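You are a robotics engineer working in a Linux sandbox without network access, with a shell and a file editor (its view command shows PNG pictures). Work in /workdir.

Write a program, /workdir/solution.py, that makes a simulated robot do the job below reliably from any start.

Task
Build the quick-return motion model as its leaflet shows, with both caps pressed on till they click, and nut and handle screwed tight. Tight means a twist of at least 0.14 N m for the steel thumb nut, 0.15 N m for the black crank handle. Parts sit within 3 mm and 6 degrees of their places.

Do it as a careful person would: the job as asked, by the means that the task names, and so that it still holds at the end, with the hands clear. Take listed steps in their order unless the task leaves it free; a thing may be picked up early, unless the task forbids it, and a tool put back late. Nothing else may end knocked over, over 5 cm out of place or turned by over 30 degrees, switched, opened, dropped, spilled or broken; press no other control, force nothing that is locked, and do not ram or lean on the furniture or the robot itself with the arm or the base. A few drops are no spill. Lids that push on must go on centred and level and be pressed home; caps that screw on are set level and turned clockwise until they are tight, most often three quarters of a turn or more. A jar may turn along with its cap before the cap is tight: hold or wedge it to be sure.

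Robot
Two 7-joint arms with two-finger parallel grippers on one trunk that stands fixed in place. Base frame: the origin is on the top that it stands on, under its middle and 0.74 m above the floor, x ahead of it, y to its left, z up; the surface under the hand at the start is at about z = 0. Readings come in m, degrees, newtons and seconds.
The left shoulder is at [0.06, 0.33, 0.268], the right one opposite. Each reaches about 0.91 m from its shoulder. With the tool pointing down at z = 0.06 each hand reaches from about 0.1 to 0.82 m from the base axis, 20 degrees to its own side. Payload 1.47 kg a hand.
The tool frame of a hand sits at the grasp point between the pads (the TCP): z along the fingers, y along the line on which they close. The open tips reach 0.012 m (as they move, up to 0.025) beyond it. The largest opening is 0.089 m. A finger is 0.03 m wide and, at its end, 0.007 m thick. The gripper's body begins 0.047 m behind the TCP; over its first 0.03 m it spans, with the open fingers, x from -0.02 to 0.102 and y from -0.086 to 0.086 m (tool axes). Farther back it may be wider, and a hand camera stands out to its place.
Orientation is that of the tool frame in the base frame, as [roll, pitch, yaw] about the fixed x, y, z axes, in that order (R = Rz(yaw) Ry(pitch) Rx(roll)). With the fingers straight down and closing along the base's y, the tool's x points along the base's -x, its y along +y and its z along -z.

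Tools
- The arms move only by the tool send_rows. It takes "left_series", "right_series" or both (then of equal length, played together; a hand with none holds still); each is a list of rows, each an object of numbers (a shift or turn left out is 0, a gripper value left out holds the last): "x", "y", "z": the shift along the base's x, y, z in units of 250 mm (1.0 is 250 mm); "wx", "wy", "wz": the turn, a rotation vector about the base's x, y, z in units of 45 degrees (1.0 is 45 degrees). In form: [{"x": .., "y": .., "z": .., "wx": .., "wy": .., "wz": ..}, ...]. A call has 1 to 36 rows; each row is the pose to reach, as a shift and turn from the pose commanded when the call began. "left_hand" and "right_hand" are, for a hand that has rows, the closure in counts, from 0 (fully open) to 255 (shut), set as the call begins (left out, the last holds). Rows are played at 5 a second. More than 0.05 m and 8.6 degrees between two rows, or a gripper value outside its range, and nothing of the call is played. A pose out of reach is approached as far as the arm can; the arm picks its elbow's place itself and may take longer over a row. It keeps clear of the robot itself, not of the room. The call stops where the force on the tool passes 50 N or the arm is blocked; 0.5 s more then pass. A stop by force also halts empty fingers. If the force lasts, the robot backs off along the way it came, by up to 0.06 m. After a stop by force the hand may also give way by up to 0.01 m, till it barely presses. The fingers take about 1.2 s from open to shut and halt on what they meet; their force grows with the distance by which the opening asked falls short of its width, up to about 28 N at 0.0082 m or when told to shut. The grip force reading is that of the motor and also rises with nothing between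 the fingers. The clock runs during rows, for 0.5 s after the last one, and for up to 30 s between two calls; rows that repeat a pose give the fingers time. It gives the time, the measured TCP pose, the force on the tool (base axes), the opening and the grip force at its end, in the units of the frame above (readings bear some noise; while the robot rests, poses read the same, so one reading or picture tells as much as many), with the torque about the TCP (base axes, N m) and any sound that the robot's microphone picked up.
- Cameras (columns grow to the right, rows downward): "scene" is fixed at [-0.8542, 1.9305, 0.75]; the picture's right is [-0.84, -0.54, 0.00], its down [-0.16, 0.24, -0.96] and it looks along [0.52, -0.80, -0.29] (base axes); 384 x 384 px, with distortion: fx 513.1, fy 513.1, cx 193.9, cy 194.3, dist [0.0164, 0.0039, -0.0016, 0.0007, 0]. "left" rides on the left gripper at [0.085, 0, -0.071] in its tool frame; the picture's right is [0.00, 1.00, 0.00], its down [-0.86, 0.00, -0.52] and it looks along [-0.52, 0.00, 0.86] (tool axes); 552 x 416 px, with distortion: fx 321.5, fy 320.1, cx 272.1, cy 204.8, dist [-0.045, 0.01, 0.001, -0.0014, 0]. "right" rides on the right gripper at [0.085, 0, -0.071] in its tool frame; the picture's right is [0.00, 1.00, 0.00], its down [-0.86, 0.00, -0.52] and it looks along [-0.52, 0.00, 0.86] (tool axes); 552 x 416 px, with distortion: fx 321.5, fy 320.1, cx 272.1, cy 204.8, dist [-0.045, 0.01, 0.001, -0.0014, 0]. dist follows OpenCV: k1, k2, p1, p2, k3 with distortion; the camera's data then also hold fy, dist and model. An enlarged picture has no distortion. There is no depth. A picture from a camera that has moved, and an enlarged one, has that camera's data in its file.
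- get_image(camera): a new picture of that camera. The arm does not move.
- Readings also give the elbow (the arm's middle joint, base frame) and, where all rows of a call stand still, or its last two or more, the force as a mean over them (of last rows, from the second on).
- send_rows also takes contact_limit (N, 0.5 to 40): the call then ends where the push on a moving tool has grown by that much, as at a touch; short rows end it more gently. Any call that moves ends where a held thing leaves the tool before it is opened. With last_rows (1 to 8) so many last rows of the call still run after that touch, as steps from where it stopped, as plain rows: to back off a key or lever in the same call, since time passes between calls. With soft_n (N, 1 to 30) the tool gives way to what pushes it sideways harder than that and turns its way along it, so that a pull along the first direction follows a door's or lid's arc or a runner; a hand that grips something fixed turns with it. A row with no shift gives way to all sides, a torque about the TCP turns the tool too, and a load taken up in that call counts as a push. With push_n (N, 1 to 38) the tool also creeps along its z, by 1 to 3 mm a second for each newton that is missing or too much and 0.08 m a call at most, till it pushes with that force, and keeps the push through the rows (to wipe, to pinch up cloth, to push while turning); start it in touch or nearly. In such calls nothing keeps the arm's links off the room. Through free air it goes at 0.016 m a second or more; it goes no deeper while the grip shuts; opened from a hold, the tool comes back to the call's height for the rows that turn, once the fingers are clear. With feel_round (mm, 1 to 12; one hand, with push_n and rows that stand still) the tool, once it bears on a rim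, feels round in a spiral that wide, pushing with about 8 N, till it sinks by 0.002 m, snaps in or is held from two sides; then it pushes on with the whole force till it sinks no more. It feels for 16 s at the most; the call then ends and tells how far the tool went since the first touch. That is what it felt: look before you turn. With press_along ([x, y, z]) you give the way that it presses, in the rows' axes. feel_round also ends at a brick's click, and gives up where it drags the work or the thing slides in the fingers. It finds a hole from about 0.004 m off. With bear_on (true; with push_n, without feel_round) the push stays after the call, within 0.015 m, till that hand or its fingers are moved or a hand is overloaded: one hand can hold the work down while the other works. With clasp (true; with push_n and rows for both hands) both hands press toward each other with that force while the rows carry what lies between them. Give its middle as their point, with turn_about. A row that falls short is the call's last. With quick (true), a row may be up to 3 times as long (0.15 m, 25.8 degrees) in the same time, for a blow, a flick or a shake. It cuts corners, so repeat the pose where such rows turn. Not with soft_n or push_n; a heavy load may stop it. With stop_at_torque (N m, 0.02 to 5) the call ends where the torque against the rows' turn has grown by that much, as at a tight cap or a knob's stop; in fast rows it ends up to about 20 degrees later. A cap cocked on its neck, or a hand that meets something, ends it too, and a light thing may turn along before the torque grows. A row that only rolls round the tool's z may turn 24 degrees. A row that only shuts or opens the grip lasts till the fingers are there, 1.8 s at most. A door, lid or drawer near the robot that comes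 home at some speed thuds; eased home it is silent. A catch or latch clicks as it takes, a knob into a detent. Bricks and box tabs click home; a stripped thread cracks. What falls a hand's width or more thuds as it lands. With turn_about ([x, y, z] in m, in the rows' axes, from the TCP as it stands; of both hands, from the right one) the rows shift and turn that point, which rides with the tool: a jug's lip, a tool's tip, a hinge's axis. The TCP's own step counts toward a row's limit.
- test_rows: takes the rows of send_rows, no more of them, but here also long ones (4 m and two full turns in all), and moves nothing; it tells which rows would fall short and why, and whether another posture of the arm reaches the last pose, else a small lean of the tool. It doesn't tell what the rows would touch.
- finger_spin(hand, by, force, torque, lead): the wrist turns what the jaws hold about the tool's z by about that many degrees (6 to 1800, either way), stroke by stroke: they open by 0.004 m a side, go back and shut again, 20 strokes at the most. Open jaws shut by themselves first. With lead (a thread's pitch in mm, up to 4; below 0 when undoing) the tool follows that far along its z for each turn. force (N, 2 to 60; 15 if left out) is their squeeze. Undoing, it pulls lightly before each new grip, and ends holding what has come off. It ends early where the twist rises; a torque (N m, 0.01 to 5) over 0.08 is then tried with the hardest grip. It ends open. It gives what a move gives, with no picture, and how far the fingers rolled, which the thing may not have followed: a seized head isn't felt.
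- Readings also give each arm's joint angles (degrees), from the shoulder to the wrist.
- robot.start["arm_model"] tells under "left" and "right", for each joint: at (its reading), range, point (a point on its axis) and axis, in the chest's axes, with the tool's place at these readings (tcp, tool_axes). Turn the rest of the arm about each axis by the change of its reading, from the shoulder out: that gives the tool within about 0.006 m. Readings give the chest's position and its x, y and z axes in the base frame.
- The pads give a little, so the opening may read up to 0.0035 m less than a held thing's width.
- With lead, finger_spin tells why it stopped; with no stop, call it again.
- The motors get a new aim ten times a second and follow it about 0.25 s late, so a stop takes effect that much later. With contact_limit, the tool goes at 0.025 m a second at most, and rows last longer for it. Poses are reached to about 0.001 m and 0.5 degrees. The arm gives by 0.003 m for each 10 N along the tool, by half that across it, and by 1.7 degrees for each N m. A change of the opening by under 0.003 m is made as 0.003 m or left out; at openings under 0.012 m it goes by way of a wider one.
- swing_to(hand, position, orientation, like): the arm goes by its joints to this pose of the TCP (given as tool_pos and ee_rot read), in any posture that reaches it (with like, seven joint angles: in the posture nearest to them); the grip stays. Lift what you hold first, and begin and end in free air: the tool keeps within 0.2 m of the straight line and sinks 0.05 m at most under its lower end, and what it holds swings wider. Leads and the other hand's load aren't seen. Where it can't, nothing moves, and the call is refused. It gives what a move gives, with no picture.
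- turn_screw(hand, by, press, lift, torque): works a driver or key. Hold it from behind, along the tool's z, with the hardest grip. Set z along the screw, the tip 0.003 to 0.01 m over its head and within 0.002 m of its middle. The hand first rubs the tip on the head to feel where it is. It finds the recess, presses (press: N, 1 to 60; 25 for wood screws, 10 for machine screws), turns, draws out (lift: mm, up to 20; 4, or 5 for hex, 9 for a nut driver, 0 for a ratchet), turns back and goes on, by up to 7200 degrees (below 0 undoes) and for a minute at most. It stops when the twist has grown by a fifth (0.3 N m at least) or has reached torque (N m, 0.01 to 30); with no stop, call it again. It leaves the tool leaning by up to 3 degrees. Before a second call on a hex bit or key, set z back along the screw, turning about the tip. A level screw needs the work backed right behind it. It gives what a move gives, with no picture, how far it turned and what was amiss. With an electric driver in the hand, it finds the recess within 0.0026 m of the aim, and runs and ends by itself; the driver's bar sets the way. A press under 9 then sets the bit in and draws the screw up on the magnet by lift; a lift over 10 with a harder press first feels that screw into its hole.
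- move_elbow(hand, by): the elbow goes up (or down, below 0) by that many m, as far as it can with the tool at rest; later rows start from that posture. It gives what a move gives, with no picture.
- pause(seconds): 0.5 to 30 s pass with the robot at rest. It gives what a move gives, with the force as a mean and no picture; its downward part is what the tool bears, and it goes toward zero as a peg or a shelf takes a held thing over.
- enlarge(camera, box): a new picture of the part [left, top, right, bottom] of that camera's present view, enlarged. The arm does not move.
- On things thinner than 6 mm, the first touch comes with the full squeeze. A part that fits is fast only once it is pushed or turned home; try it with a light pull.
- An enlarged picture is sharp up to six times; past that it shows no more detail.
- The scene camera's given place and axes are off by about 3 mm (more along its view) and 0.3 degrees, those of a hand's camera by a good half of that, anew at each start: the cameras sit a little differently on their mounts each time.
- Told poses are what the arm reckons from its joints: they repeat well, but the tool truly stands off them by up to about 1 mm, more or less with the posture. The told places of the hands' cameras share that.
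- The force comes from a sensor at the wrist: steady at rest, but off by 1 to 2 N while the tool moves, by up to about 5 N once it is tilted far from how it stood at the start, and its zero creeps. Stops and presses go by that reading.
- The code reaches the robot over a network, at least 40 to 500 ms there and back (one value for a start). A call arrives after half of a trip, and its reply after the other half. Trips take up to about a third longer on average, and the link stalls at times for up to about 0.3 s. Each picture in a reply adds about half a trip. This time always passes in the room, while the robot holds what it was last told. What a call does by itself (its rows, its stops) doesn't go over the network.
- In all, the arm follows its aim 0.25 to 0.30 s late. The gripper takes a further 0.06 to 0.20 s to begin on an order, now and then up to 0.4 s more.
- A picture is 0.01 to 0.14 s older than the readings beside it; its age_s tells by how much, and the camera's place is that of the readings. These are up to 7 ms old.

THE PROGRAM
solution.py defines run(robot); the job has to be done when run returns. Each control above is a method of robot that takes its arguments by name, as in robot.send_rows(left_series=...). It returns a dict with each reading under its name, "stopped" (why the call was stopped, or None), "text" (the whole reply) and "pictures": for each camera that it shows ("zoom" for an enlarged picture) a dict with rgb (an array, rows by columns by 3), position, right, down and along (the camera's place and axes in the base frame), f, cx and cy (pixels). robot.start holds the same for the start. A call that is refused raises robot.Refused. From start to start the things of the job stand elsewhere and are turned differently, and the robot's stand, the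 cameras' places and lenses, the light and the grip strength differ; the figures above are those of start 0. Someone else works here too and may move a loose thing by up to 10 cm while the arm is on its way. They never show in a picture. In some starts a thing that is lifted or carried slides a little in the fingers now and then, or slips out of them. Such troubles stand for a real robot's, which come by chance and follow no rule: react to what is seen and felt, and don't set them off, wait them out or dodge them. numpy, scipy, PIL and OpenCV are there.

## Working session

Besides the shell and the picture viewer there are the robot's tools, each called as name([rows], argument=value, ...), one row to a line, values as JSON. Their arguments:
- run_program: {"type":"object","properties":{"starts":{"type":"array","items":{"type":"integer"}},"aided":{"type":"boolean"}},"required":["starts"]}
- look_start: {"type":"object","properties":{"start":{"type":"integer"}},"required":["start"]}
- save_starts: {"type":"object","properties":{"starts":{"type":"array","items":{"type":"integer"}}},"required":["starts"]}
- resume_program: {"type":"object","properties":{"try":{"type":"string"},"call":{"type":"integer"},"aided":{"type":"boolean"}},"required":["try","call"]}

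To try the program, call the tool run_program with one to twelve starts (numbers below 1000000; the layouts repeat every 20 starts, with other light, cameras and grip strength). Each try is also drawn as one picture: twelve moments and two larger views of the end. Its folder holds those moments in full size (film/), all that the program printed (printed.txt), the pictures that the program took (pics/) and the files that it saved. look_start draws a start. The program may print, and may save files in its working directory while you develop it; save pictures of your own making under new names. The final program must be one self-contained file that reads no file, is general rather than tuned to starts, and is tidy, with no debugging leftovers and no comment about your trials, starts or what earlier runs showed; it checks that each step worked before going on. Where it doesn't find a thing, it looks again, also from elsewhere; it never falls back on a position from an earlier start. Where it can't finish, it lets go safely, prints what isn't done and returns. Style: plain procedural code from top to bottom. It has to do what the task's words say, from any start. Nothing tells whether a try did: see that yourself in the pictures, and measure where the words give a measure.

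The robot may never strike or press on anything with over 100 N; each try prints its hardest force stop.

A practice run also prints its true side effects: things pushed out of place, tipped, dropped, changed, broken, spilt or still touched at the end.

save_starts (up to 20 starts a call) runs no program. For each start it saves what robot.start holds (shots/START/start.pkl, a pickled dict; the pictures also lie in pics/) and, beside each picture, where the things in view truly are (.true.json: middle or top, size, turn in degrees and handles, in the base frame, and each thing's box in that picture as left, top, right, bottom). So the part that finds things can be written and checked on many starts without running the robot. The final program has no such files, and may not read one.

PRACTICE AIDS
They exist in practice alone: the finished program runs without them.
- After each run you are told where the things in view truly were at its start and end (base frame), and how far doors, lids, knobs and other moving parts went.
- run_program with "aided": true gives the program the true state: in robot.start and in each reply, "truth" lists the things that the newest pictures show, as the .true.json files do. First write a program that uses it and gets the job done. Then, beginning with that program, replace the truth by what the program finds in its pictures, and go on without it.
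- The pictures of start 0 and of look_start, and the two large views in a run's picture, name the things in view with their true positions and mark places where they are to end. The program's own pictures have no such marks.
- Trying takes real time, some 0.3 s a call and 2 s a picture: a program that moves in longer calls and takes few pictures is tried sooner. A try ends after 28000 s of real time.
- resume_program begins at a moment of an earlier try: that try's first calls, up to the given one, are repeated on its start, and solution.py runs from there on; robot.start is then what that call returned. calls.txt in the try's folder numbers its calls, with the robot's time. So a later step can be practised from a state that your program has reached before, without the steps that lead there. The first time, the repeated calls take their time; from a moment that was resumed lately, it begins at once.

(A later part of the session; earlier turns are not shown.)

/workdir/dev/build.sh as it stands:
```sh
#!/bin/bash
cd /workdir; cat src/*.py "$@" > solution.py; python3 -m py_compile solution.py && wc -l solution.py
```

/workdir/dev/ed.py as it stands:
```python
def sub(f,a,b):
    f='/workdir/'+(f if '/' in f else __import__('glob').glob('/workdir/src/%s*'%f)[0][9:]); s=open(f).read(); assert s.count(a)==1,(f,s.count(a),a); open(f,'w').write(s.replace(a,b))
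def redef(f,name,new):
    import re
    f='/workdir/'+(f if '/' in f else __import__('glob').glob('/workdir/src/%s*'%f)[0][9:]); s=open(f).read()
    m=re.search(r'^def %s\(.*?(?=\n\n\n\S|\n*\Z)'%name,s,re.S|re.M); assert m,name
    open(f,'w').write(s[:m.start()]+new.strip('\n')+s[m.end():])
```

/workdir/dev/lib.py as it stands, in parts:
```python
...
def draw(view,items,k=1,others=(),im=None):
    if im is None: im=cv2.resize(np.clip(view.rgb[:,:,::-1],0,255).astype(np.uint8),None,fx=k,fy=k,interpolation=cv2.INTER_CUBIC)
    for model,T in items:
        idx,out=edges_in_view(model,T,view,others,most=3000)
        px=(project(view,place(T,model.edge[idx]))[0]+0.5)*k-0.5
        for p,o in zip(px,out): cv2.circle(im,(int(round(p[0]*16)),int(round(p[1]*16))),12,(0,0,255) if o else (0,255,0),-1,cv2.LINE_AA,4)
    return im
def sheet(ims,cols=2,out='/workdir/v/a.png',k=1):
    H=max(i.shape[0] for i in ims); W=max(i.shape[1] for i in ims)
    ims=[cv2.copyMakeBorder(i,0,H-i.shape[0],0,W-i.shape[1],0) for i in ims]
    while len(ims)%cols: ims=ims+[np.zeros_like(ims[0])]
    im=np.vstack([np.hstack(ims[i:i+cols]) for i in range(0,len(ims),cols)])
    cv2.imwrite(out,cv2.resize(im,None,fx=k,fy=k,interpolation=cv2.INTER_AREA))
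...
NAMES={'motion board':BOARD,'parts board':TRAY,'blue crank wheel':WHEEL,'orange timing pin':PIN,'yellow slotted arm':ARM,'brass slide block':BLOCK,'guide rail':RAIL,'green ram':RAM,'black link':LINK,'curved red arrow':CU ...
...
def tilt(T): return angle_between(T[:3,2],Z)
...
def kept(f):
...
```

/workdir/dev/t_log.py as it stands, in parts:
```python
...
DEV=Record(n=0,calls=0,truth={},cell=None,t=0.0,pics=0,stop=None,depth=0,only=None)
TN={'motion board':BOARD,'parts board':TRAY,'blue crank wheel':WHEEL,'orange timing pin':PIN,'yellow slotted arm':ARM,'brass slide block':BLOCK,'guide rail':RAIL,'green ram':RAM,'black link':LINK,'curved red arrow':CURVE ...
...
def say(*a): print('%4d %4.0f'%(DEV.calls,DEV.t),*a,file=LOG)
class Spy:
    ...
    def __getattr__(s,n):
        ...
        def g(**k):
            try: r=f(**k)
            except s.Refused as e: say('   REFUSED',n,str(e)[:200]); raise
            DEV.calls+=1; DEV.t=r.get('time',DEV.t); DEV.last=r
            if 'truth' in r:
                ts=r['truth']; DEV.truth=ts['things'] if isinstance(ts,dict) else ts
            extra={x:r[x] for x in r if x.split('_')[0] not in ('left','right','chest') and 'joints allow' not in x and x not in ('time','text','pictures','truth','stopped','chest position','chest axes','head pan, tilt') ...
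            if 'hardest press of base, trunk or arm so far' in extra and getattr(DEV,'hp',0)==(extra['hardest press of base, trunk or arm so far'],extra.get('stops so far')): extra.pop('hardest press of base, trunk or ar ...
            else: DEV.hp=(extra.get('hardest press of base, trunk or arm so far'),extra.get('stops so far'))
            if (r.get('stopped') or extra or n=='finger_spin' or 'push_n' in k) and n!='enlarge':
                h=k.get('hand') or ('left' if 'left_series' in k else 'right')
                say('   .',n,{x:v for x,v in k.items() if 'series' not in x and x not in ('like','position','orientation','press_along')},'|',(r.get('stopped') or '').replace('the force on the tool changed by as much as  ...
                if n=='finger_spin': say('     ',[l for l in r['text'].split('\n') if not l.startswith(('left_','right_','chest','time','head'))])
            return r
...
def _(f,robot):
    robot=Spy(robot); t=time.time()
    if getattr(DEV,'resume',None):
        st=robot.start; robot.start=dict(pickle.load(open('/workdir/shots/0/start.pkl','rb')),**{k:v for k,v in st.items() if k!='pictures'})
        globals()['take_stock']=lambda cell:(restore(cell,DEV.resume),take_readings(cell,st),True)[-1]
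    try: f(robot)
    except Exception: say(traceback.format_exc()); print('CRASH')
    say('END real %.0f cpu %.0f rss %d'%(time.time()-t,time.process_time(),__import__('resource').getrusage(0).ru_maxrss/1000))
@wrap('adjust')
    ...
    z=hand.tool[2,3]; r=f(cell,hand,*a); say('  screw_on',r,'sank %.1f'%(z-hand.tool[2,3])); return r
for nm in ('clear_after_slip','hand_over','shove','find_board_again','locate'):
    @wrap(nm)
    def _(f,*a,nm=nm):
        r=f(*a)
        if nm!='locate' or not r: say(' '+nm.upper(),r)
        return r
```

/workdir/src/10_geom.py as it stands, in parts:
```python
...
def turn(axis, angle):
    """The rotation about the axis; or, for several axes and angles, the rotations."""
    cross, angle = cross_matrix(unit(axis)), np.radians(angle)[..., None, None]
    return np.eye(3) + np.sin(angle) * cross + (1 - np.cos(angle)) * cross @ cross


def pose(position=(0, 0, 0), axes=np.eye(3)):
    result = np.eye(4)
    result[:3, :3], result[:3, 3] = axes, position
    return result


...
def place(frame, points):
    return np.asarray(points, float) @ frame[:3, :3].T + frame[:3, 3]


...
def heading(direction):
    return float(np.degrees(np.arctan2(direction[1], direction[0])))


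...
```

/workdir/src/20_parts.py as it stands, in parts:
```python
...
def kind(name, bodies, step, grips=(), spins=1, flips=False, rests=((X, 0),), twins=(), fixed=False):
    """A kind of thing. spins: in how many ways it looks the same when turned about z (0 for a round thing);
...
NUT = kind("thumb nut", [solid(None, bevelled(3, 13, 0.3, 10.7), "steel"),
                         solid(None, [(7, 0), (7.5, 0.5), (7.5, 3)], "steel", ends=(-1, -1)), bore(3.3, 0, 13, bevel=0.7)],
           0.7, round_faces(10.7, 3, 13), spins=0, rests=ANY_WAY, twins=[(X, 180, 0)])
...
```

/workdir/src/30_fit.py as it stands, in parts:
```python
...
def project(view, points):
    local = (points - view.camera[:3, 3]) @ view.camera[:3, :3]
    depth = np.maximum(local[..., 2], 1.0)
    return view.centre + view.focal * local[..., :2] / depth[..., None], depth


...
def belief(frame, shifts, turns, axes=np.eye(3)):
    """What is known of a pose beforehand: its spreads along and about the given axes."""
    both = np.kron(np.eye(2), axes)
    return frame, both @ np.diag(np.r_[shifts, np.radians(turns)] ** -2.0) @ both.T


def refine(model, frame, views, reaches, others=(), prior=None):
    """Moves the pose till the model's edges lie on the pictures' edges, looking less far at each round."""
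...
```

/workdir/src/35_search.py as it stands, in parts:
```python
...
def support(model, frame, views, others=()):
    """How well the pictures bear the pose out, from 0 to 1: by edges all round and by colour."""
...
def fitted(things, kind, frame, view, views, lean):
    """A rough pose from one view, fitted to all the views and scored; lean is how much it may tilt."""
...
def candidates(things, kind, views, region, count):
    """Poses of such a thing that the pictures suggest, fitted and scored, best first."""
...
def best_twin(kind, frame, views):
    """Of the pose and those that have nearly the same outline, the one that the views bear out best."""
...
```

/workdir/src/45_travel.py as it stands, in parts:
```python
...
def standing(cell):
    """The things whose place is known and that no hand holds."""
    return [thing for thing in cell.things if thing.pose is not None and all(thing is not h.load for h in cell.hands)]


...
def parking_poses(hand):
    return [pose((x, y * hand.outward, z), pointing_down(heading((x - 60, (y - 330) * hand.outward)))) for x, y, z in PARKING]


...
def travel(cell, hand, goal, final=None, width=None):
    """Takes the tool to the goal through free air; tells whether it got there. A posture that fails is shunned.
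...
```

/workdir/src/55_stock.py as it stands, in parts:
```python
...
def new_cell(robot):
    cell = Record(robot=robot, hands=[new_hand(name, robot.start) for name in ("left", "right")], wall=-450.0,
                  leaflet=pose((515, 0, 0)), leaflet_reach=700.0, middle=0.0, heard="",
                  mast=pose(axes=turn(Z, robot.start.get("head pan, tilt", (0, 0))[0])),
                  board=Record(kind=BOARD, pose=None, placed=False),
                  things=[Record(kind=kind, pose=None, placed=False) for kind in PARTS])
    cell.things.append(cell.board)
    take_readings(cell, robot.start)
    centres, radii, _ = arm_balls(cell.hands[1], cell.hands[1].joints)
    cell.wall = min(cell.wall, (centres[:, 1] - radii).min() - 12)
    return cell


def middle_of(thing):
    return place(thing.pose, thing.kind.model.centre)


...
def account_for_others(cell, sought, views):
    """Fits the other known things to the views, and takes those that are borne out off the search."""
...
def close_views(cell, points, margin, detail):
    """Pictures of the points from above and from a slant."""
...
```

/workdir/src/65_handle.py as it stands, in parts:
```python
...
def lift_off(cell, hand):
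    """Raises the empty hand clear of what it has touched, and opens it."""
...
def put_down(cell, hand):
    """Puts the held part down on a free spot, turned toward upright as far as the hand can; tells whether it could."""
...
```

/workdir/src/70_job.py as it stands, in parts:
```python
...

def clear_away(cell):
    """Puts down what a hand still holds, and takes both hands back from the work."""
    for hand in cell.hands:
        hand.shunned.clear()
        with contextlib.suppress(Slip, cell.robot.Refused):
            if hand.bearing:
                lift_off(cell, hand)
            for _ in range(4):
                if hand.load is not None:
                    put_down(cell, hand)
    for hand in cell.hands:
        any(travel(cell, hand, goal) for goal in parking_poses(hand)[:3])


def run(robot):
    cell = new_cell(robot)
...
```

```bash
cd /workdir; python3 - <<'E'
exec(open('/workdir/dev/ed.py').read())
sub('55','middle=0.0, heard="",','middle=0.0, heard="", misses=0, spots=[], latest=None,')
redef('70','clear_away','''
def clear_away(cell):
    """Puts down what a hand still holds, and takes both hands back from the work."""
    for hand in sorted(cell.hands, key=lambda hand: not hand.bearing):
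        hand.shunned.clear()
        with contextlib.suppress(Slip, cell.robot.Refused):
            if hand.bearing:
                lift_off(cell, hand)
            for _ in range(4):
                if hand.load is not None:
                    put_down(cell, hand)
            for goal in parking_poses(hand):
                if travel(cell, hand, goal):
                    break
''')
E
sed -n 1,194p src/35_search.py
```

```text
# ---------------------------------------------------------------- finding things in pictures

HUES = {"red": (1.0, -0.08, 16), "orange": (0.55, -0.6, 16), "yellow": (0.13, -0.75, 15), "brass": (0.2, -0.9, 15),
        "green": (-0.5, -0.42, 25), "blue": (-0.38, 0.42, 25), "sky": (-0.14, 0.14, 35), "wood": (0.2, -0.27, 22)}
DIRECTIONS = 8


def ramp(values, low, high):
    return np.clip((values - low) / (high - low), 0, 1)


def coarse(view):
    """The view at about a pixel a millimetre, with maps of its colours and of its edges by direction."""
    if view.coarse is None:
        ratio = min(1.0, (1.1 if view.distance > 300 else 1.8) * view.distance / view.focal)
        rgb = cv2.resize(view.rgb.astype(np.float32), None, fx=ratio, fy=ratio, interpolation=cv2.INTER_AREA)
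        free = cv2.resize(view.free * 255, rgb.shape[1::-1], interpolation=cv2.INTER_AREA) == 255
        small = make_view(rgb, view.camera, view.focal * ratio, (view.centre + 0.5) * ratio - 0.5, free.astype(np.uint8))
        small.scale = small.focal / view.distance
        logs = np.log(np.maximum(rgb, 0) + 5)
        small.chroma = logs[..., [0, 2]] - logs[..., 1:2]
        ground = cv2.resize(np.uint8(np.clip(rgb[..., 1], 0, 255)), None, fx=0.25, fy=0.25, interpolation=cv2.INTER_AREA)
        ground = cv2.resize(cv2.medianBlur(ground, int(7 * small.scale) * 2 + 1), rgb.shape[1::-1])
        small.lightness = (rgb[..., 1] + 5) / (ground + np.float32(5))
        gx, gy, bright = slopes(rgb, 0)
        xx, xy, yy = (gx * gx).sum(2), (gx * gy).sum(2), (gy * gy).sum(2)
        strength, angle = np.sqrt(xx + yy), np.arctan2(2 * xy, xx - yy) / 2
        sharp = np.maximum(strength - 0.6 * cv2.blur(strength, (9, 9)) - 0.3, 0)
        sharp = free * sharp / (sharp + 1 + 0.015 * bright)
        layers = [np.uint8(255 * sharp * ramp(np.abs(np.cos(angle - np.pi * i / DIRECTIONS)), 0.8, 0.95))
                  for i in range(DIRECTIONS)]
        small.edges = np.array([cv2.GaussianBlur(cv2.dilate(layer, np.ones((3, 3))), (0, 0), 0.8) for layer in layers])
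        small.open, small.rgb = small.free.copy(), None
        view.coarse = small
    return view.coarse


def likeness(small, colour):
    """How much each pixel of a coarse view looks like the colour, from 0 to 255."""
    if colour not in small.likeness:
        depth = np.hypot(small.chroma[..., 0], small.chroma[..., 1])
        if colour in HUES:
            red, blue, spread = HUES[colour]
            usual = float(np.hypot(red, blue))
            cosine = (small.chroma[..., 0] * red + small.chroma[..., 1] * blue) / (depth * usual + 1e-6)
            like = ramp(cosine, *np.cos(np.radians([1.6 * spread, 0.7 * spread])).tolist())
            like *= ramp(depth / usual, *((0.55, 0.75) if colour == "blue" else (0.3, 0.6)))
            like *= ramp(depth / usual, 2.2, 1.7) if colour in ("sky", "wood") else 1
        else:
            like = ramp(depth, 0.2, 0.09)
            like *= ramp(small.lightness, 0.85, 1.25) if colour == "white" else 1
            like = (0.5 + 0.5 * like) * ramp(depth, 0.3, 0.2) * ramp(small.lightness, 1.05, 0.7) if colour == "black" else like
        small.likeness[colour] = np.uint8(255 * like * small.open)
    return small.likeness[colour]


def draw_evenly(weights, count):
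    """For each row of weights, the numbers of count entries, spread evenly by weight."""
    totals = np.cumsum(weights + 1e-9, axis=1, dtype=float)
    rows = np.arange(len(weights))[:, None]
    marks = np.searchsorted((totals / totals[:, -1:] + rows).ravel(), rows + (np.arange(count) + 0.5) / count)
    return marks - rows * weights.shape[1]


def match_outlines(model, rotations, small, centre, shifts):
    """How well the model fits, for each rotation (rows) and each shift in pixels from the centre (columns)."""
    sight = unit(small.camera[:3, 3] - centre) @ rotations
    a, b = sight @ model.face_a.T > 0, sight @ model.face_b.T > 0
    across = np.sqrt(np.maximum(1 - (sight @ model.tangent.T) ** 2, 0))
    rim = draw_evenly(((a != b) + 0.3 * (a & b & model.crease)) * across * model.length, 48)
    skin = np.flatnonzero(model.coloured)[::1 + model.coloured.sum() // 400]
    skin = skin[draw_evenly(np.maximum(sight @ model.normal[skin].T, 0), 20)]
    outward = model.face_a[rim] + model.face_b[rim]
    outward = unit(outward - sight[:, None] * (outward * sight[:, None]).sum(2, keepdims=True))
    edge, ahead, inner, outer = [project(small, centre + (points - model.centre) @ rotations.transpose(0, 2, 1))[0]
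                                 for points in (model.edge[rim], model.edge[rim] + model.tangent[rim], model.skin[skin],
                                                (model.edge[rim] + 3.5 * outward)[:, ::3])]
    run = ahead - edge
    layer = np.round(np.arctan2(run[..., 0], -run[..., 1]) / np.pi * DIRECTIONS).astype(int) % DIRECTIONS
    low = np.floor(np.minimum(edge.min((0, 1)), outer.min((0, 1))) + shifts.min(0)).astype(int) - 9
    size = np.ceil(np.maximum(edge.max((0, 1)), outer.max((0, 1))) + shifts.max(0)).astype(int) + 9 - low
    maps = np.array([cv2.warpAffine(image, np.c_[np.eye(2), -low], size.tolist(), flags=cv2.INTER_NEAREST)
                     for image in (*small.edges, likeness(small, model.colour))]).ravel()
    steps = np.round(shifts).astype(int) @ (1, size[0])
    merit = np.zeros((len(rotations), len(shifts)), np.float32)
    for pixels, layers, weight in ((edge, layer, 1.0), (inner, DIRECTIONS, 0.5), (outer, DIRECTIONS, -0.2)):
        for cells in (np.round(pixels - low).astype(int) @ (1, size[0]) + layers * size.prod()).T:
            merit += maps[cells[:, None] + steps] * np.float32(weight / 255 / pixels.shape[1])
    return merit


def onto_level(view, pixels, level):
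    """The points at the given height that show at the pixels."""
    rays = np.c_[(pixels - view.centre) / view.focal, np.ones(len(pixels))] @ view.camera[:3, :3].T
    return view.camera[:3, 3] + rays * ((level - view.camera[2, 3]) / np.minimum(rays[:, 2], -1e-3))[:, None]


def likely_spots(kind, small, level, region):
    """Pixels where the middle of such a thing may be, in groups that are seen from nearly the same side."""
    model = kind.model
    window = (int(small.scale * np.clip(model.radius, 7, 30)) | 1,) * 2
    likely = cv2.blur(likeness(small, model.colour), window) > (25 if model.colour in HUES else 50)
    if kind.slab is None:
        likely &= cv2.dilate(small.edges.max(0), np.ones(window)) > 75
    stride = int(small.scale * (2.2 if kind.slab is None else 4.5))
    pixels = np.argwhere(likely[::stride, ::stride])[:, ::-1] * stride
    points = onto_level(small, pixels, level)
    wanted = region(points)
    pixels, points = pixels[wanted], points[wanted]
    cells = np.floor(pixels / (small.focal * (0.25 if kind.slab is None else 0.6))) @ (1, 100)
    return [(pixels[cells == cell], points[cells == cell]) for cell in np.unique(cells)]


def resting_turns(kind, rest):
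    spins = kind.spins if abs(rest[2, 2]) > 0.5 else 1
    count = 1 if spins == 0 else int(np.clip(1.4 * kind.model.radius, 24, 240) / spins)
    return np.array([turn(Z, 360 / max(spins, 1) * i / count) @ rest for i in range(count)])


def rough_poses(kind, view, floor, region):
    """The best matches of the thing as it may rest on the floor: rows of (merit, pose, view)."""
    small, model, found = coarse(view), kind.model, []
    for rest in kind.rests:
        rotations, level = resting_turns(kind, rest), floor - ((kind.cloud - model.centre) @ rest[2]).min()
        for pixels, points in likely_spots(kind, small, level, region):
            centre = points.mean(0)
            merit = match_outlines(model, rotations, small, centre, pixels - project(small, centre)[0])
            best = merit.max(0)
            for _ in range(3):
                spot = best.argmax()
                rotation = rotations[merit[:, spot].argmax()]
                found.append((best[spot], pose(points[spot] - rotation @ model.centre, rotation), view))
                best[np.linalg.norm(points - points[spot], axis=1) < 12] = -1
    return found


def best_tilt(kind, frame, view):
    """The best match among poses that are tilted, turned and shifted a little from the given one."""
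    small, model = coarse(view), kind.model
    half = np.diff(model.bounds, axis=0)[0] / 2
    limits = np.minimum(np.array([18, 20, 6]) / np.array([max(half[1:]), max(half[::2]), max(half[:2])]), 0.8)
    draws = np.random.default_rng(0).uniform(-1, 1, (700, 3))
    draws = np.vstack([np.zeros(3), draws[np.linalg.norm(draws[:, :2], axis=1) < 1] * (1, 1, kind.spins > 0)])
    rotations = frame[:3, :3] @ Rotation.from_rotvec(draws * limits).as_matrix()
    shifts = np.array(list(itertools.product(range(-4, 5), repeat=2))) * round(small.scale)
    centre = place(frame, model.centre)
    merit = match_outlines(model, rotations, small, centre, shifts)
    merit -= 0.06 * np.linalg.norm(draws[:, :2], axis=1, keepdims=True)
    row, column = np.unravel_index(merit.argmax(), merit.shape)
    centre = onto_level(small, project(small, centre)[0] + shifts[[column]], centre[2])[0]
    return merit.max(), pose(centre - rotations[row] @ model.centre, rotations[row])


def cover_of(small, points, grow):
    """The pixels of a coarse view on which the points fall, with the gaps between them closed."""
    cover = np.zeros(small.free.shape, np.uint8)
    pixels = np.round(project(small, points)[0]).astype(int)
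    pixels = pixels[((pixels >= 0) & (pixels < cover.shape[::-1])).all(1)]
    cover[pixels[:, 1], pixels[:, 0]] = 1
    return cv2.dilate(cover, np.ones((int(2 * grow * small.scale) | 1,) * 2)) > 0


def explain(views, thing):
    """Takes a thing that has been found out of the maps in which the others are sought."""
    model, slab = thing.kind.model, thing.kind.slab
    points = np.vstack([model.edge, model.skin])
    points = points if slab is None else points[points[:, 2] > slab[1, 2] + 0.1]
    for small in map(coarse, views):
        cover = cover_of(small, place(thing.pose, points), 1.2)
        small.edges[:, cover] //= 3
        if slab is not None:
            small.edges[:, cover_of(small, place(thing.pose, model.edge), 2.5)] //= 2
        small.open[cover] = 0
        small.likeness.clear()


def distinct(m):
    """The lengths of matched edge points, shared among those that lie on one edge of the picture."""
    pixels = m.pixels / m.scale
    crowd = np.array([m.length[near].sum() for near in cKDTree(pixels).query_ball_point(pixels, 0.9)])
    return m.length / np.maximum(crowd / 1.8, 1)


def support(model, frame, views, others=()):
    """How well the pictures bear the pose out, from 0 to 1: by edges all round and by colour."""
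    total, weights, colours, seen, evidence = 0.0, 1e-3, [[]], 0.0, 0.0
    for view in views:
        index, outline = edges_in_view(model, frame, view, others)
        if len(index) < 6:
            continue
        small, m = coarse(view), match_edges(model, frame, view, index, 0.6)
        rim = project(small, m.points)[0]
        met = m.clear * np.exp(-0.5 * (m.miss / (0.25 + 0.6 / m.scale)) ** 2) * (0.4 + 0.6 * sample(small.open, rim))
        lengths = m.length * np.where(outline, 1.0, 0.4)
```

```bash
cd /workdir; sed -n 40,90p dev/lib.py; ls runs/029_start3/k*nut*; cat dev/p5.py | head -40; grep -n "inspect thumb" runs/029_start3/log.txt | cut -c1-200; tail -5 runs/029_start3/log.txt | cut -c1-200
```

```text
            H[s:s+6,s:s+6]+=K; g[s:s+6]+=K@np.r_[place(T0,m.centre)-c,Rotation.from_matrix(T0[:3,:3]@T[:3,:3].T).as_rotvec()]
        for i,k in enumerate(free): H[i,i]+=sig; g[i]+=sig*(p0[k]-p[k])
        st=np.zeros(N)
        for so in (.6,.35,.25):
            A=H.copy(); b=g.copy()
            for cols,J,ms,ws in blocks:
                w=ws/(1+((ms-J@st[cols])/(so*reach))**2)**2; A[np.ix_(cols,cols)]+=J.T*w@J; b[cols]+=J.T*w@ms
            st=np.linalg.solve(A,b)
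        for i,k in enumerate(free): p[k]+=st[i]
        for j,o in enumerate(obs):
            s=st[n+6*j:][:6]; o[1]=shifted(turned_about(o[1],place(o[1],m.centre),Rotation.from_rotvec(s[3:]).as_matrix()),s[:3])
    print(' '.join(f'{k}={p[k]:.2f}' for k in free))
    return make(p)
def survey_of(s):
    d=pickle.load(open(f'/workdir/data/survey{s}.pkl','rb')); M=pickle.load(open('/workdir/data/mounts.pkl','rb')); st=start_of(0)
    cell=Record(hands=[new_hand(n,st) for n in ('left','right')]); take_readings(cell,st); vs=[]
    for h in cell.hands: h.tool=pose((0,0,-5000))
    for v in d['views']:
        h=cell.hands[v['hand']=='right']; rgb=v['rgb'].astype(np.float32); h.tool=v['tool']; h.mount=M[s,h.name]
        w=make_view(rgb,camera_of(h,h.tool),v['focal'],v['centre'],cv2.erode((rgb.sum(2)>3).astype(np.uint8),np.ones((13,13)),borderValue=0))
        h.width=OPEN; w.distance=420; blank_out_robot(cell,h,w); h.tool=pose((0,0,-5000)); w.hand=h.name; w.y=v['y']; vs.append(w)
    return vs,d['truth']
NAMES={'motion board':BOARD,'parts board':TRAY,'blue crank wheel':WHEEL,'orange timing pin':PIN,'yellow slotted arm':ARM,'brass slide block':BLOCK,'guide rail':RAIL,'green ram':RAM,'black link':LINK,'curved red arrow':CURVED_ARROW,'double red arrow':DOUBLE_ARROW,'white push cap':CAP,'steel thumb nut':NUT,'black crank handle':HANDLE}
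def balanced(s):
    vs,ts=survey_of(s)
    for h in ('left','right'):
        px=np.vstack([v.rgb[::8,::8][v.free[::8,::8]>0] for v in vs if v.hand==h][:1])+5; w=px[:,0]/px[:,2]
        k=(w>np.percentile(w,45))&(w<np.percentile(w,90)); g=np.median(px[k]/px[k][:,1:2],0)/(1.02,1,0.97)
        for v in vs:
            if v.hand==h: v.rgb/=g.astype(np.float32)
    return vs,ts
def tilt(T): return angle_between(T[:3,2],Z)
KINDS={k.name:k for k in list(NAMES.values())+[REST,HOLDER]}
def kept(f):
    d=pickle.load(open(glob.glob(f)[0],'rb')); vs=[]
    for v in d['views']:
        w=make_view((cv2.imdecode(v['jpg'],1)/0.7).astype(np.float16),v['camera'],v['focal'],v['centre'],cv2.imdecode(v['free'],0)); w.distance=v['distance']; vs.append(w)
    d['views']=vs
    if 'state' in d:
        cell=new_cell(Record(start=start_of(0))); cell.things=[Record(kind=KINDS[n],pose=p,placed=q) for n,p,q in d['state']]; cell.board=[t for t in cell.things if t.kind is BOARD][0]; d['cell']=cell
    return Record(**d)
runs/029_start3/k0074_insp_thumb_nut.pkl
runs/029_start3/k0078_insp_thumb_nut.pkl
runs/029_start3/k0091_insp_thumb_nut.pkl
runs/029_start3/k0096_insp_thumb_nut.pkl
runs/029_start3/k0100_insp_thumb_nut.pkl
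runs/029_start3/k0104_insp_thumb_nut.pkl
runs/029_start3/k0136_insp_thumb_nut.pkl
runs/029_start3/k0140_insp_thumb_nut.pkl
runs/029_start3/k0144_insp_thumb_nut.pkl
runs/029_start3/k0148_insp_thumb_nut.pkl
runs/029_start3/k0225_insp_thumb_nut.pkl
runs/029_start3/k0229_insp_thumb_nut.pkl
runs/029_start3/k0233_insp_thumb_nut.pkl
runs/029_start3/k0237_insp_thumb_nut.pkl
runs/029_start3/k0677_insp_thumb_nut.pkl
runs/029_start3/k0681_insp_thumb_nut.pkl
runs/029_start3/k0687_insp_thumb_nut.pkl
runs/029_start3/k0691_insp_thumb_nut.pkl
runs/029_start3/k0724_insp_thumb_nut.pkl
runs/029_start3/k0729_insp_thumb_nut.pkl
runs/029_start3/k0734_insp_thumb_nut.pkl
runs/029_start3/k0739_insp_thumb_nut.pkl
runs/029_start3/k0813_insp_thumb_nut.pkl
runs/029_start3/k0818_insp_thumb_nut.pkl
runs/029_start3/k0822_insp_thumb_nut.pkl
runs/029_start3/k0827_insp_thumb_nut.pkl
__name__='x'; exec(open('/workdir/dev/p1.py').read())
cell=cell_of(int(sys.argv[1])); kind=DOUBLE_ARROW
for k,n in STEPS:
    if k is kind: break
    th=[t for t in cell.things if t.kind is k and not t.placed][0]; th.pose=seat_of(cell,k,n).pose; th.placed=True
seat=seat_of(cell,kind,0); around=surroundings(standing(cell),seat.pose[:3,3])
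frames,widths,costs=grasps_of(kind); seen={}
for f,w in zip(frames,widths):
    t=seat.pose@f
    if 20<lean_of(t)<62:
        tip=place(f,(0,0,finger_tip(w)))
        g=[round(hand_gap(around,shifted(t,r*Z),w+6,0.3),1) for r in (0,4)]
        if g[0]<1.2 or box_gaps(hand_boxes(round(w+2)),place(inverse(f),kind.cloud)).min()<0.2: continue
        key=(round(lean_of(t)),round(heading(t[:3,0])),round(heading(t[:3,2])))
        bar=box_gaps(hand_boxes(round(w+6)), place(inverse(t), MAST_BAR)).min()
        if key not in seen or bar>seen[key][0]: seen[key]=(bar,t,w,tip,g)
for key,(bar,t,w,tip,g) in sorted(seen.items()):
        print(key,round(bar),tip.round(),g,[[[None if q is None else round(room_gap(cell,h,q,w+6)) for q in [posture(h,t@pose((0,0,-b)),tw) for tw in (0,35,-35,70,-70)]] for b in (0,45)] for h in cell.hands])
3:  74  111  inspect thumb nut False [525.8 307.3   9.2] s0.12 err [ 1.8  0.3 -0.8] tilt 90/42 cpu 1.9
4:  78  118  inspect thumb nut False [265.1 443.9  21.2] s0.04 err [-258.9  136.9   11.2] tilt 110/42 cpu 2.1
5:  91  136  inspect thumb nut False [603.4 292.9  11. ] s0.02 err [ 79.4 -14.1   1. ] tilt 75/42 cpu 2.0
6:  96  144  inspect thumb nut False [377.2 124.8  46.9] s0.10 err [-146.8 -182.2   36.9] tilt 90/42 cpu 2.8
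7: 100  151  inspect thumb nut False [422.2 125.7  40.5] s0.06 err [-101.8 -181.3   30.5] tilt 90/42 cpu 2.6
8: 104  158  inspect thumb nut False [413.3 131.3  20.9] s0.13 err [-110.7 -175.7   10.9] tilt 101/42 cpu 3.0
9: 136  187  inspect thumb nut False [421.7 134.3  34.7] s0.11 err [-102.3 -172.7   24.7] tilt 81/42 cpu 2.6
10: 140  194  inspect thumb nut False [423.5 130.3  20.9] s0.13 err [-100.5 -176.7   10.9] tilt 90/42 cpu 3.0
11: 144  201  inspect thumb nut False [383.2 139.3  61.6] s0.06 err [-140.8 -167.7   51.6] tilt 90/42 cpu 2.6
12: 148  208  inspect thumb nut False [377.6 132.1  21.3] s0.10 err [-146.4 -174.9   11.3] tilt 90/42 cpu 2.8
16: 225  275  inspect thumb nut False [ 336.6 -166.    16.8] s0.03 err [-187.4 -473.     6.8] tilt 90/42 cpu 1.3
17: 229  280  inspect thumb nut False [ 247.6 -145.8   16.4] s0.02 err [-276.4 -452.8    6.4] tilt 90/42 cpu 2.0
18: 233  287  inspect thumb nut False [ 229.7 -143.8   14.5] s0.03 err [-294.3 -450.8    4.5] tilt 90/42 cpu 2.2
19: 237  295  inspect thumb nut False [ 314.4 -162.7   24.1] s0.01 err [-209.6 -469.7   14.1] tilt 83/42 cpu 1.8
226: 677 1052  inspect thumb nut False [603.3 292.9  11. ] s0.02 err [ 79.3 -14.1   1. ] tilt 75/41 cpu 1.9
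227: 681 1058  inspect thumb nut False [307.1  -2.   42.4] s0.04 err [-216.9 -309.    32.4] tilt 14/41 cpu 2.7
228: 687 1070  inspect thumb nut False [324.   72.3  49.7] s0.03 err [-200.  -234.7   39.7] tilt 87/41 cpu 2.7
229: 691 1077  inspect thumb nut False [415.1 132.3  20.7] s0.14 err [-108.9 -174.7   10.7] tilt 101/41 cpu 2.5
230: 724 1108  inspect thumb nut False [368.1  28.3  45.9] s0.17 err [-155.9 -278.7   35.9] tilt 90/41 cpu 2.6
231: 729 1118  inspect thumb nut False [347.3 -21.3  61.7] s0.01 err [-176.7 -328.3   51.7] tilt 90/41 cpu 2.7
232: 734 1128  inspect thumb nut False [367.4  32.   31.3] s0.06 err [-156.6 -275.    21.3] tilt 90/41 cpu 2.7
233: 739 1138  inspect thumb nut False [345.7 -16.4  33.8] s0.05 err [-178.3 -323.4   23.8] tilt 90/41 cpu 2.6
234: 813 1201  inspect thumb nut False [209.1  -0.3  44.1] s0.10 err [-314.9 -307.3   34.1] tilt 12/41 cpu 2.5
235: 818 1211  inspect thumb nut False [204.5  11.4  14.4] s0.08 err [-319.5 -295.6    4.4] tilt 0/41 cpu 2.7
236: 822 1218  inspect thumb nut False [206.2   6.4  28.4] s0.08 err [-317.8 -300.6   18.4] tilt 11/41 cpu 2.4
237: 827 1228  inspect thumb nut False [213.6  -4.1  57.8] s0.10 err [-310.4 -311.1   47.8] tilt 90/41 cpu 2.7
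 822 1218  inspect thumb nut False [206.2   6.4  28.4] s0.08 err [-317.8 -300.6   18.4] tilt 11/41 cpu 2.4
 827 1228  inspect thumb nut False [213.6  -4.1  57.8] s0.10 err [-310.4 -311.1   47.8] tilt 90/41 cpu 2.7
 827 1228  LOCATE False
 827 1228 FAILED thumb nut
 827 1228 END real 1690 cpu 265 rss 519
```

```bash
cd /workdir; cat > dev/n1.py <<'E'
exec(open('/workdir/dev/lib.py').read())
d=kept('/workdir/runs/029_start3/k0074_insp_thumb_nut.pkl'); cell=d.cell; th=cell.things[d.index]; vs=d.views; kind=NUT
account_for_others(cell,th,vs)
c=place(d.pose,kind.model.centre); print(c,[ (np.array(t['centre'])*1000,t.get('tilt')) for t in d.truth if 'nut' in t['name']])
res=[]; t0=time.time()
for tl in (20,42,138,160):
  for a in range(0,360,30):
    R=turn(Z,a)@turn(Y,tl); g=pose(c-R@kind.model.centre,R)
    g=refine(kind.model,g,vs,(4,2.5,1.5,0.8,0.5),prior=belief(g,(5,5,3),(20,20,20))); f=support(kind.model,g,vs); res.append((f.score,f.edges,tl,a,g))
print(time.time()-t0)
res.sort(key=lambda r:-r[0])
for r in res[:8]: print('%.2f %.2f'%r[:2],r[2:4],'tilt %.0f head %.0f'%(tilt(r[4]),heading(r[4][:3,2])),place(r[4],kind.model.centre))
def crop(v,im,k): 
    p=(project(v,c)[0]*k).astype(int); return im[max(p[1]-260,0):p[1]+260,max(p[0]-260,0):p[0]+260]
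sheet([crop(v,draw(v,it,5),5) for it in ([],[(kind.model,res[0][4])]) for v in vs])
E
python3 dev/n1.py
```

```text
[525.76 307.35   9.21] [(array([524., 307.,  10.]), 42)]
3.1615614891052246
0.45 0.45 (20, 30) tilt 42 head -2 [523.7  306.76  10.18]
0.45 0.45 (42, 0) tilt 43 head -2 [523.67 306.74  10.23]
0.45 0.45 (20, 0) tilt 42 head -2 [523.68 306.74  10.22]
0.45 0.45 (20, 330) tilt 42 head -3 [523.68 306.75  10.21]
0.45 0.45 (42, 330) tilt 43 head -3 [523.67 306.75  10.23]
0.45 0.45 (20, 300) tilt 42 head -3 [523.7  306.77  10.18]
0.45 0.45 (20, 270) tilt 42 head -3 [523.71 306.78  10.16]
0.32 0.32 (20, 60) tilt 35 head 23 [524.85 304.98   9.6 ]
```

View /workdir/v/a.png

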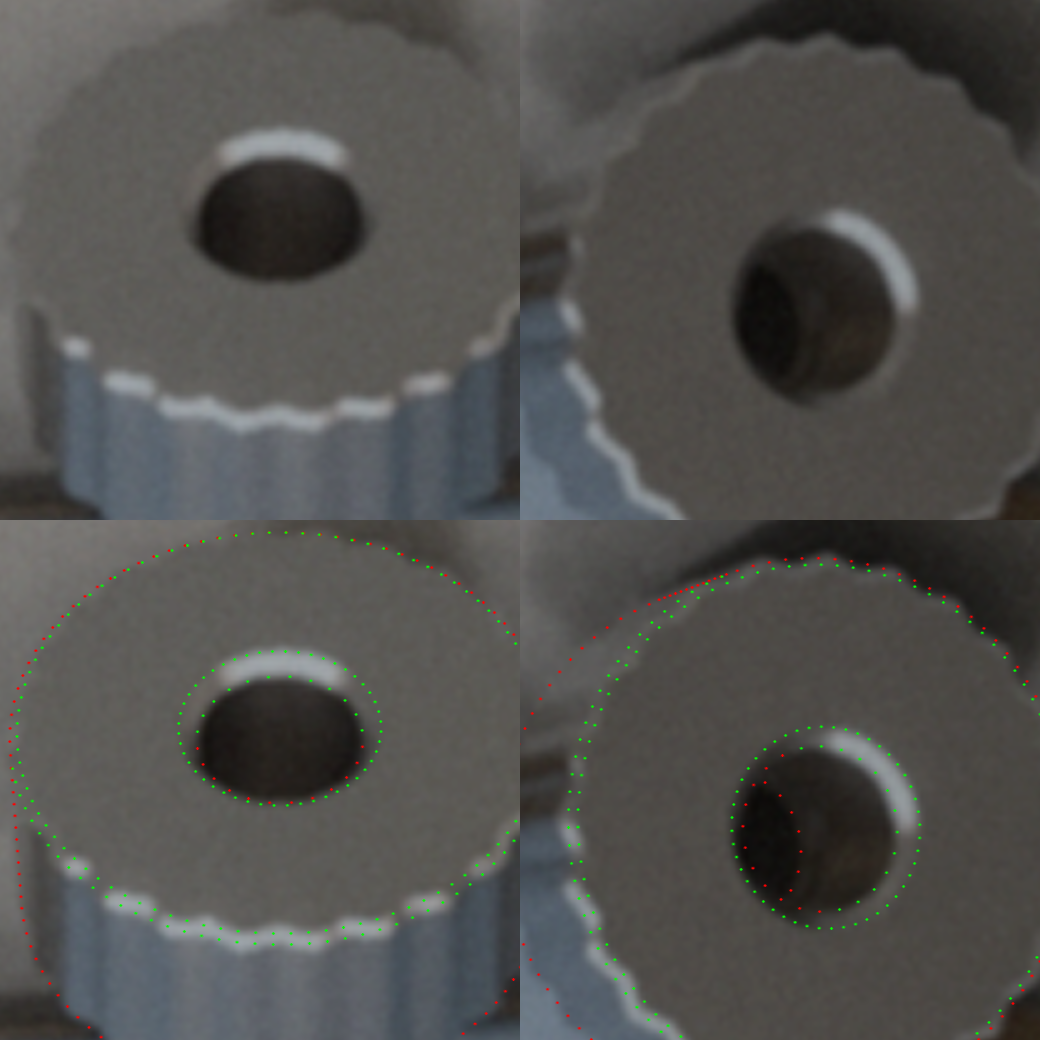

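```bash
cd /workdir; python3 - <<'E'
exec(open('/workdir/dev/ed.py').read())
redef('55','inspect','''
def recognise(cell, thing, views):
    """The best fit of the part near its expected place; a small one that fits badly is tried leaning to all sides."""
    kind, things, centre = thing.kind, standing(cell), middle_of(thing)
    found = candidates(things, kind, views, lambda points: np.linalg.norm((points - centre)[:, :2], axis=1) < 34, 6)
    best = max(found + [fitted(things, kind, thing.pose, views[0], views, 20)], key=lambda lead: lead.fit.score)
    if best.fit.score < 0.45 and kind.model.radius < 25:
        leans = [turn(Z, angle) @ turn(Y, 28) @ rest for rest in kind.rests for angle in range(0, 360, 60)]
        found = [fitted(things, kind, pose(middle_of(best) - axes @ kind.model.centre, axes), views[0], views, 20)
                 for axes in leans]
    return max(found + [best], key=lambda lead: lead.fit.score)


def inspect(cell, thing):
    """Looks closely at the place where the part is thought to be, and again if it lies otherwise; tells if it is there."""
    for _ in range(3):
        centre, views = middle_of(thing), close_views(cell, place(thing.pose, thing.kind.cloud[::10]), 32, 3.5)
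        if not views:
            return False
        account_for_others(cell, thing, views)
        best = recognise(cell, thing, views)
        if best.fit.score < SURE:
            return False
        thing.pose = best_twin(thing.kind, best.pose, views)
        if np.linalg.norm(middle_of(thing) - centre) < 12:
            break
    return True
''')
E
cat > dev/n2.py <<'E'
exec(open('/workdir/dev/lib.py').read())
for pat in sys.argv[1:]:
  for f in sorted(glob.glob('/workdir/runs/'+pat)):
    d=kept(f); cell=d.cell; th=cell.things[d.index]; vs=d.views; kind=th.kind
    if th.pose is None or not vs: continue
    account_for_others(cell,th,vs); t0=time.time(); b=recognise(cell,th,vs); p=best_twin(kind,b.pose,vs); c=place(p,kind.model.centre)
    tr=[t for t in d.truth if NAMES.get(t['name']) is kind]; t=min(tr,key=lambda t:np.linalg.norm(np.array(t['centre'])*1000-c)) if tr else None
    print(f[14:],'s%.2f'%b.fit.score,'tilt %.0f'%tilt(p),t and (t.get('tilt'),(c-np.array(t['centre'])*1000).round(1).tolist()),'%.1fs'%(time.time()-t0),flush=True)
E
python3 dev/n2.py '029_start3/k0[0-2]*insp_thumb*' '029_start[028]/k*insp_thumb*' '029_start3/k*insp_crank_h*'
```

```text
029_start3/k0074_insp_thumb_nut.pkl s0.42 tilt 43 (42, [-0.3, -0.3, 0.2]) 4.4s
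029_start3/k0078_insp_thumb_nut.pkl s0.11 tilt 93 (42, [-260.9, 126.7, 5.9]) 4.1s
029_start3/k0091_insp_thumb_nut.pkl s0.14 tilt 89 (42, [60.9, -29.3, 0.6]) 4.0s
029_start3/k0096_insp_thumb_nut.pkl s0.19 tilt 73 (42, [-144.6, -176.0, 48.6]) 5.6s
029_start3/k0100_insp_thumb_nut.pkl s0.23 tilt 90 (42, [-100.5, -176.6, 11.6]) 5.8s
029_start3/k0104_insp_thumb_nut.pkl s0.20 tilt 90 (42, [-137.4, -175.7, 47.0]) 4.9s
029_start3/k0136_insp_thumb_nut.pkl s0.22 tilt 90 (42, [-101.0, -175.6, 10.2]) 5.3s
029_start3/k0140_insp_thumb_nut.pkl s0.24 tilt 85 (42, [-105.2, -165.1, 1.1]) 5.4s
029_start3/k0144_insp_thumb_nut.pkl s0.22 tilt 86 (42, [-102.1, -166.9, 25.9]) 4.4s
029_start3/k0148_insp_thumb_nut.pkl s0.18 tilt 90 (42, [-148.9, -175.2, 12.2]) 5.9s
029_start3/k0225_insp_thumb_nut.pkl s0.08 tilt 84 (42, [-177.9, -439.4, 11.6]) 2.9s
029_start3/k0229_insp_thumb_nut.pkl s0.12 tilt 83 (42, [-261.1, -417.2, 8.0]) 3.4s
029_start3/k0233_insp_thumb_nut.pkl s0.10 tilt 97 (42, [-306.8, -420.7, 7.8]) 4.0s
029_start3/k0237_insp_thumb_nut.pkl s0.11 tilt 96 (42, [-188.4, -437.0, 10.6]) 3.6s
029_start0/k0591_insp_thumb_nut.pkl s0.61 tilt 0 (0, [0.0, 0.2, -0.4]) 1.1s
029_start2/k0559_insp_thumb_nut.pkl s0.60 tilt 0 (0, [0.2, -0.3, -1.3]) 1.3s
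029_start2/k0568_insp_thumb_nut.pkl s0.59 tilt 0 (0, [0.0, -0.6, -1.1]) 1.5s
029_start3/k0635_insp_crank_handle.pkl s0.43 tilt 21 (22, [0.1, -0.2, 0.4]) 3.7s
```

```bash
cd /workdir; python3 - <<'E'
exec(open('/workdir/dev/ed.py').read())
sub('dev/t_log.py',"""'z %.1f'%(r[h+'_tool_pos'][2]*1000),""","""'at',np.array(r[h+'_tool_pos'])*1000,""")
sub('dev/t_log.py',"""'yaw',r[h+'_ee_rot'][2],""","""'rot',r[h+'_ee_rot'],""")
sub('dev/t_log.py',"""if x not in ('like','position','orientation','press_along')}""" if False else "x not in ('like','position','orientation','press_along')","x not in ('like','position','orientation','press_along','soft_n','bear_on')")
sub('dev/t_log.py',"'find_board_again','locate')","'find_board_again','locate','set_in')")
sub('dev/t_log.py',"if nm!='locate' or not r:","if nm not in ('locate','set_in') or not r:")
sub('dev/t_log.py',"    say('END real","""    say('TRUTH',[(t['name'][-8:],t['centre'],t.get('tilt')) for t in DEV.truth if t['name'] in TN][:0])
    say('END real""".replace("    say('TRUTH',[(t['name'][-8:],t['centre'],t.get('tilt')) for t in DEV.truth if t['name'] in TN][:0])\n",""))
E
cat dev/mock.py | head -70; grep -n "STEP" runs/029_start1/log.txt | head -12; grep -c REFUSED runs/029_start1/log.txt; grep -n "STEP" runs/029_start8/log.txt | head -12;  grep -n "REFUSED" runs/029_start8/log.txt | cut -c1-30
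```

```text
# kinematic stand-in: no vision, no physics
__name__='x'; exec(open('/workdir/dev/p1.py').read())
import os
class Mock:
    class Refused(Exception): pass
    def __init__(s,cell): s.cell=cell; s.n=0; s.dist=0
    def swing_to(s,hand,position,orientation,like):
        h=s.cell.hands[hand=='right']; s.dist+=np.abs(np.array(like)-h.joints).max(); h.joints=np.array(like); h.tool=arm_chain(h,h.joints)[0]; s.n+=1; return dict(stopped=None)
def take_readings(cell,r):
    if 'left_tool_pos' in r:
        for h in cell.hands: h.joints=np.array(r[h.name+'_joint angles']); h.tool=arm_chain(h,h.joints)[0]; h.width=OPEN; h.force=np.zeros(3)
    return r
OUT=[]
def ik7(hand,goal):
    j=hand.joints.copy()
    for _ in range(60):
        tool,points,axes=arm_chain(hand,j); miss=np.append(goal[:3,3]-tool[:3,3],300*cv2.Rodrigues(goal[:3,:3]@tool[:3,:3].T)[0])
        if np.linalg.norm(miss)<0.3: return j if (j>hand.limits[:,0]).all() and (j<hand.limits[:,1]).all() else None
        E=np.vstack([np.einsum("kij,kj->ik",cross_matrix(axes),tool[:3,3]-points),300*axes.T]); st=np.degrees(np.linalg.solve(E.T@E+60*np.eye(7),E.T@miss)); j=j+st/max(1,np.abs(st).max()/5)
def move(cell,hand,goal,step=30,width=None,rest=0,**o):
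    q=ik7(hand,goal)
    if q is None: OUT.append('[NOIK %s]'%hand.joints.round())
    else:
        hand.joints=q; g=room_gap(cell,hand,q,hand.width); a=arms_gap(hand,q,other_hand(cell,hand),other_hand(cell,hand).joints)
        if g<0 or a<5: OUT.append('[gap %.0f %.0f %s %s l%.0f %s]'%(g,a,sys._getframe(1).f_code.co_name,goal[:3,3].round(),lean_of(goal),q.round()))
    hand.tool=goal
    if 'push_n' in o: cell.heard+='snap'
    if width is not None: hand.width=width if width>0 else cell.want
    return dict(stopped=None,text='click')
def look(cell,hand,*a): return Record(camera=camera_of(hand,hand.tool))
def refine(model,frame,*a,**k): return frame
def support(*a): return Record(edges=1,score=1)
def inspect(cell,thing): return bool(close_views(cell,place(thing.pose,thing.kind.cloud[::10]),32,3.5)) or OUT.append('[NOVIEW]') or True
def measure_load(cell,hand): pass
def screw_on(cell,hand,l): return True
def true_pose(cell,thing,frame,views): return frame,1
def wrap(name):
    def deco(w):
        f=globals()[name]; globals()[name]=lambda *a,**k:w(f,*a,**k)
    return deco
@wrap('grip')
def _(f,cell,thing,p):
    cell.want=p.width; OUT.append('%s%.1f'%(p.hand.name[0],p.cost)+('+%d'%round(p.opening-p.width) if p.opening-p.width<17 else '')+('p%.0f'%lean_of(p.frame) if lean_of(p.frame)>1 else '')); return f(cell,thing,p)
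@wrap('travel')
def _(f,cell,hand,goal,*a):
    n=len(hand.shunned); r=f(cell,hand,goal,*a)
    if not r and len(hand.shunned)>n: 
        j=hand.shunned[n]; ws=list(routes(cell,hand,goal,j)); o=other_hand(cell,hand)
        OUT.append('[T%s %s]'%(hand.name[0],'noroute' if not ws else 'arm%.0f'%max(min(arms_gap(hand,q,o,o.joints) for q in postures_along(hand,w)) for w in ws))); cell.failed=(hand,goal)
    return r
@wrap('put_down')
def _(f,cell,hand):
    th=hand.load; r=f(cell,hand); OUT.append('lay' if r else '[NOLAY]')
    if r:
        t=tilt_of(th.pose); z=th.pose[:3,2]; w=Z if t<45 else -Z if t>135 else unit(z*(1,1,0)); th.pose=turned_about(th.pose,middle_of(th),turn_onto(z,w)); th.pose=shifted(th.pose,-Z*height_over_floor(standing(cell),th.kind,th.pose)); OUT.append('%.0f'%t)
    return r
@wrap('shove')
def _(f,cell,th):
    a=middle_of(th); r=f(cell,th); OUT.append('shove %s %s'%(r,(middle_of(th)-a).round()))
    if r and tilt_of(th.pose)<50: th.pose=turned_about(th.pose,middle_of(th),turn_onto(th.pose[:3,2],Z)); th.pose=shifted(th.pose,-Z*height_over_floor(standing(cell),th.kind,th.pose))
    return r
for nm in ('hand_over','steady_arm','line_up','check_seated','press_on','adjust'):
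    @wrap(nm)
    def _(f,*a,nm=nm):
        r=f(*a)
        if not r: OUT.append('[no %s]'%nm)
        return r
if os.environ.get('PM'):
    @wrap('seating_now')
    def _(f,cell,hand,seat):
2:  58   44 STEP crank wheel 0
17:  89  129 STEP timing pin 0
34: 120  179 STEP slotted arm 0
49: 164  229 STEP slide block 0
63: 193  276 STEP guide rail 0
82: 236  334 STEP guide rail 1
103: 289  418 STEP ram 0
117: 321  465 STEP link 0
206: 510  779 STEP push cap 0
259: 971 1226 STEP push cap 1
6
4:  65  102 STEP crank wheel 0
19:  99  158 STEP timing pin 0
33: 128  210 STEP slotted arm 0
47: 170  270 STEP slide block 0
65: 217  344 STEP guide rail 0
92: 276  430 STEP guide rail 1
107: 316  500 STEP ram 0
121: 348  553 STEP link 0
143: 392  635 STEP push cap 0
68: 225  354    REFUSED swing_
69: 227  360    REFUSED swing_
74: 234  366    REFUSED swing_
75: 236  372    REFUSED swing_
```

```bash
cd /workdir; sed -n 70,100p dev/mock.py; timeout 550 python3 dev/mock.py 1 2 8 2>&1 | cut -c1-400; sed -n '318,321p' runs/029_start1/calls.txt
```

```text
    def _(f,cell,hand,seat):
        r=f(cell,hand,seat)
        if r is None:
            for a in hand.load.kind.alike:
                t=seat.pose@a@inverse(hand.in_hand)
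                if lean_of(t)<40: print(hand.name,t[:3,3],heading(t[:3,0]),lean_of(t),[[None if q is None else round(room_gap(cell,hand,q,hand.grip_width+6)) for q in [posture(hand,t@pose((0,0,-b)),tw) for tw in (0,35,-35,70,-70)]] for b in (0,45)],len(hand.shunned),hand_gap(surroundings(standing(cell)),t,hand.grip_width+6))
        return r
for s in map(int,sys.argv[1:]):
    cell=cell_of(s); cell.robot=Mock(cell); OUT.clear(); t=time.time()
    for k,n in STEPS:
        OUT.append('| '+k.name.split()[-1][:3]); t1=time.time()
        if not fit_part(cell,k,n):
            th=[t for t in cell.things if t.kind is k and not t.placed][0]; OUT.append('FAIL(%.0f at %s)'%(tilt_of(th.pose),middle_of(th).round())); th.pose=seat_of(cell,k,n).pose; th.placed=True
            for h in cell.hands: h.load=None; h.width=OPEN; h.bearing=False
        if time.time()-t1>12: OUT.append('%.0fs'%(time.time()-t1))
    o=[]
    for x in OUT:
        if x not in o[-4:] or x[0]=='|': o.append(x)
    print(s%20,'%.0fs %d'%(time.time()-t,cell.robot.n),' '.join(o),flush=True)
1 30s 162 | whe l4.0p30 | pin l0.7 | arm l1.8 | blo l2.7 | rai r2.8+7p90 l2.6 [gap 123 -21 set_fingers [377. -38. 207.] l90 [ 18.  -7.   0. 164. 126.  76. -72.]] | rai r1.5 | ram r0.8 | lin r2.7+7p15 | cap l0.7 lay 0 r1.1 | cap | han l0.4 | nut l0.2 | arr r1.1 | arr r1.5
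2 25s 165 | whe l0.7 | pin | arm l1.2 | blo l4.3+11p15 | rai r0.8 | rai l1.3 | ram r0.7 | lin r1.2p15 | cap r1.3 | cap l4.3p90 lay 25 r0.6 | han l0.4 | nut r0.9 | arr r6.0+11p30 | arr r1.9
8 62s 177 | whe l1.2 | pin l0.7 | arm l1.0 | blo l4.6+11 | rai r0.9 | rai l3.8p15 | ram r0.7 | lin r1.7p15 | cap l0.6 lay 0 r1.4 | cap r5.7p180 [gap -7 121 lift [164. 215. 107.] l0 [ 79.  24.   0. 106.  -0.  50. -26.]] lay 115 l4.0p90 25 l0.8 18s | han l0.4 | nut l0.7 | arr r6.5+7p45 25s | arr r1.8
318 465.3 s swing_to
319 465.5 s enlarge
320 468.2 s swing_to
321 468.4 s enlarge
```

```bash
cd /workdir; cat > dev/conf.py <<'E'
DEV.resume='/workdir/runs/029_start1/c0321.pkl'
E
dev/build.sh dev/t_log.py
```

```text
2548 solution.py
```

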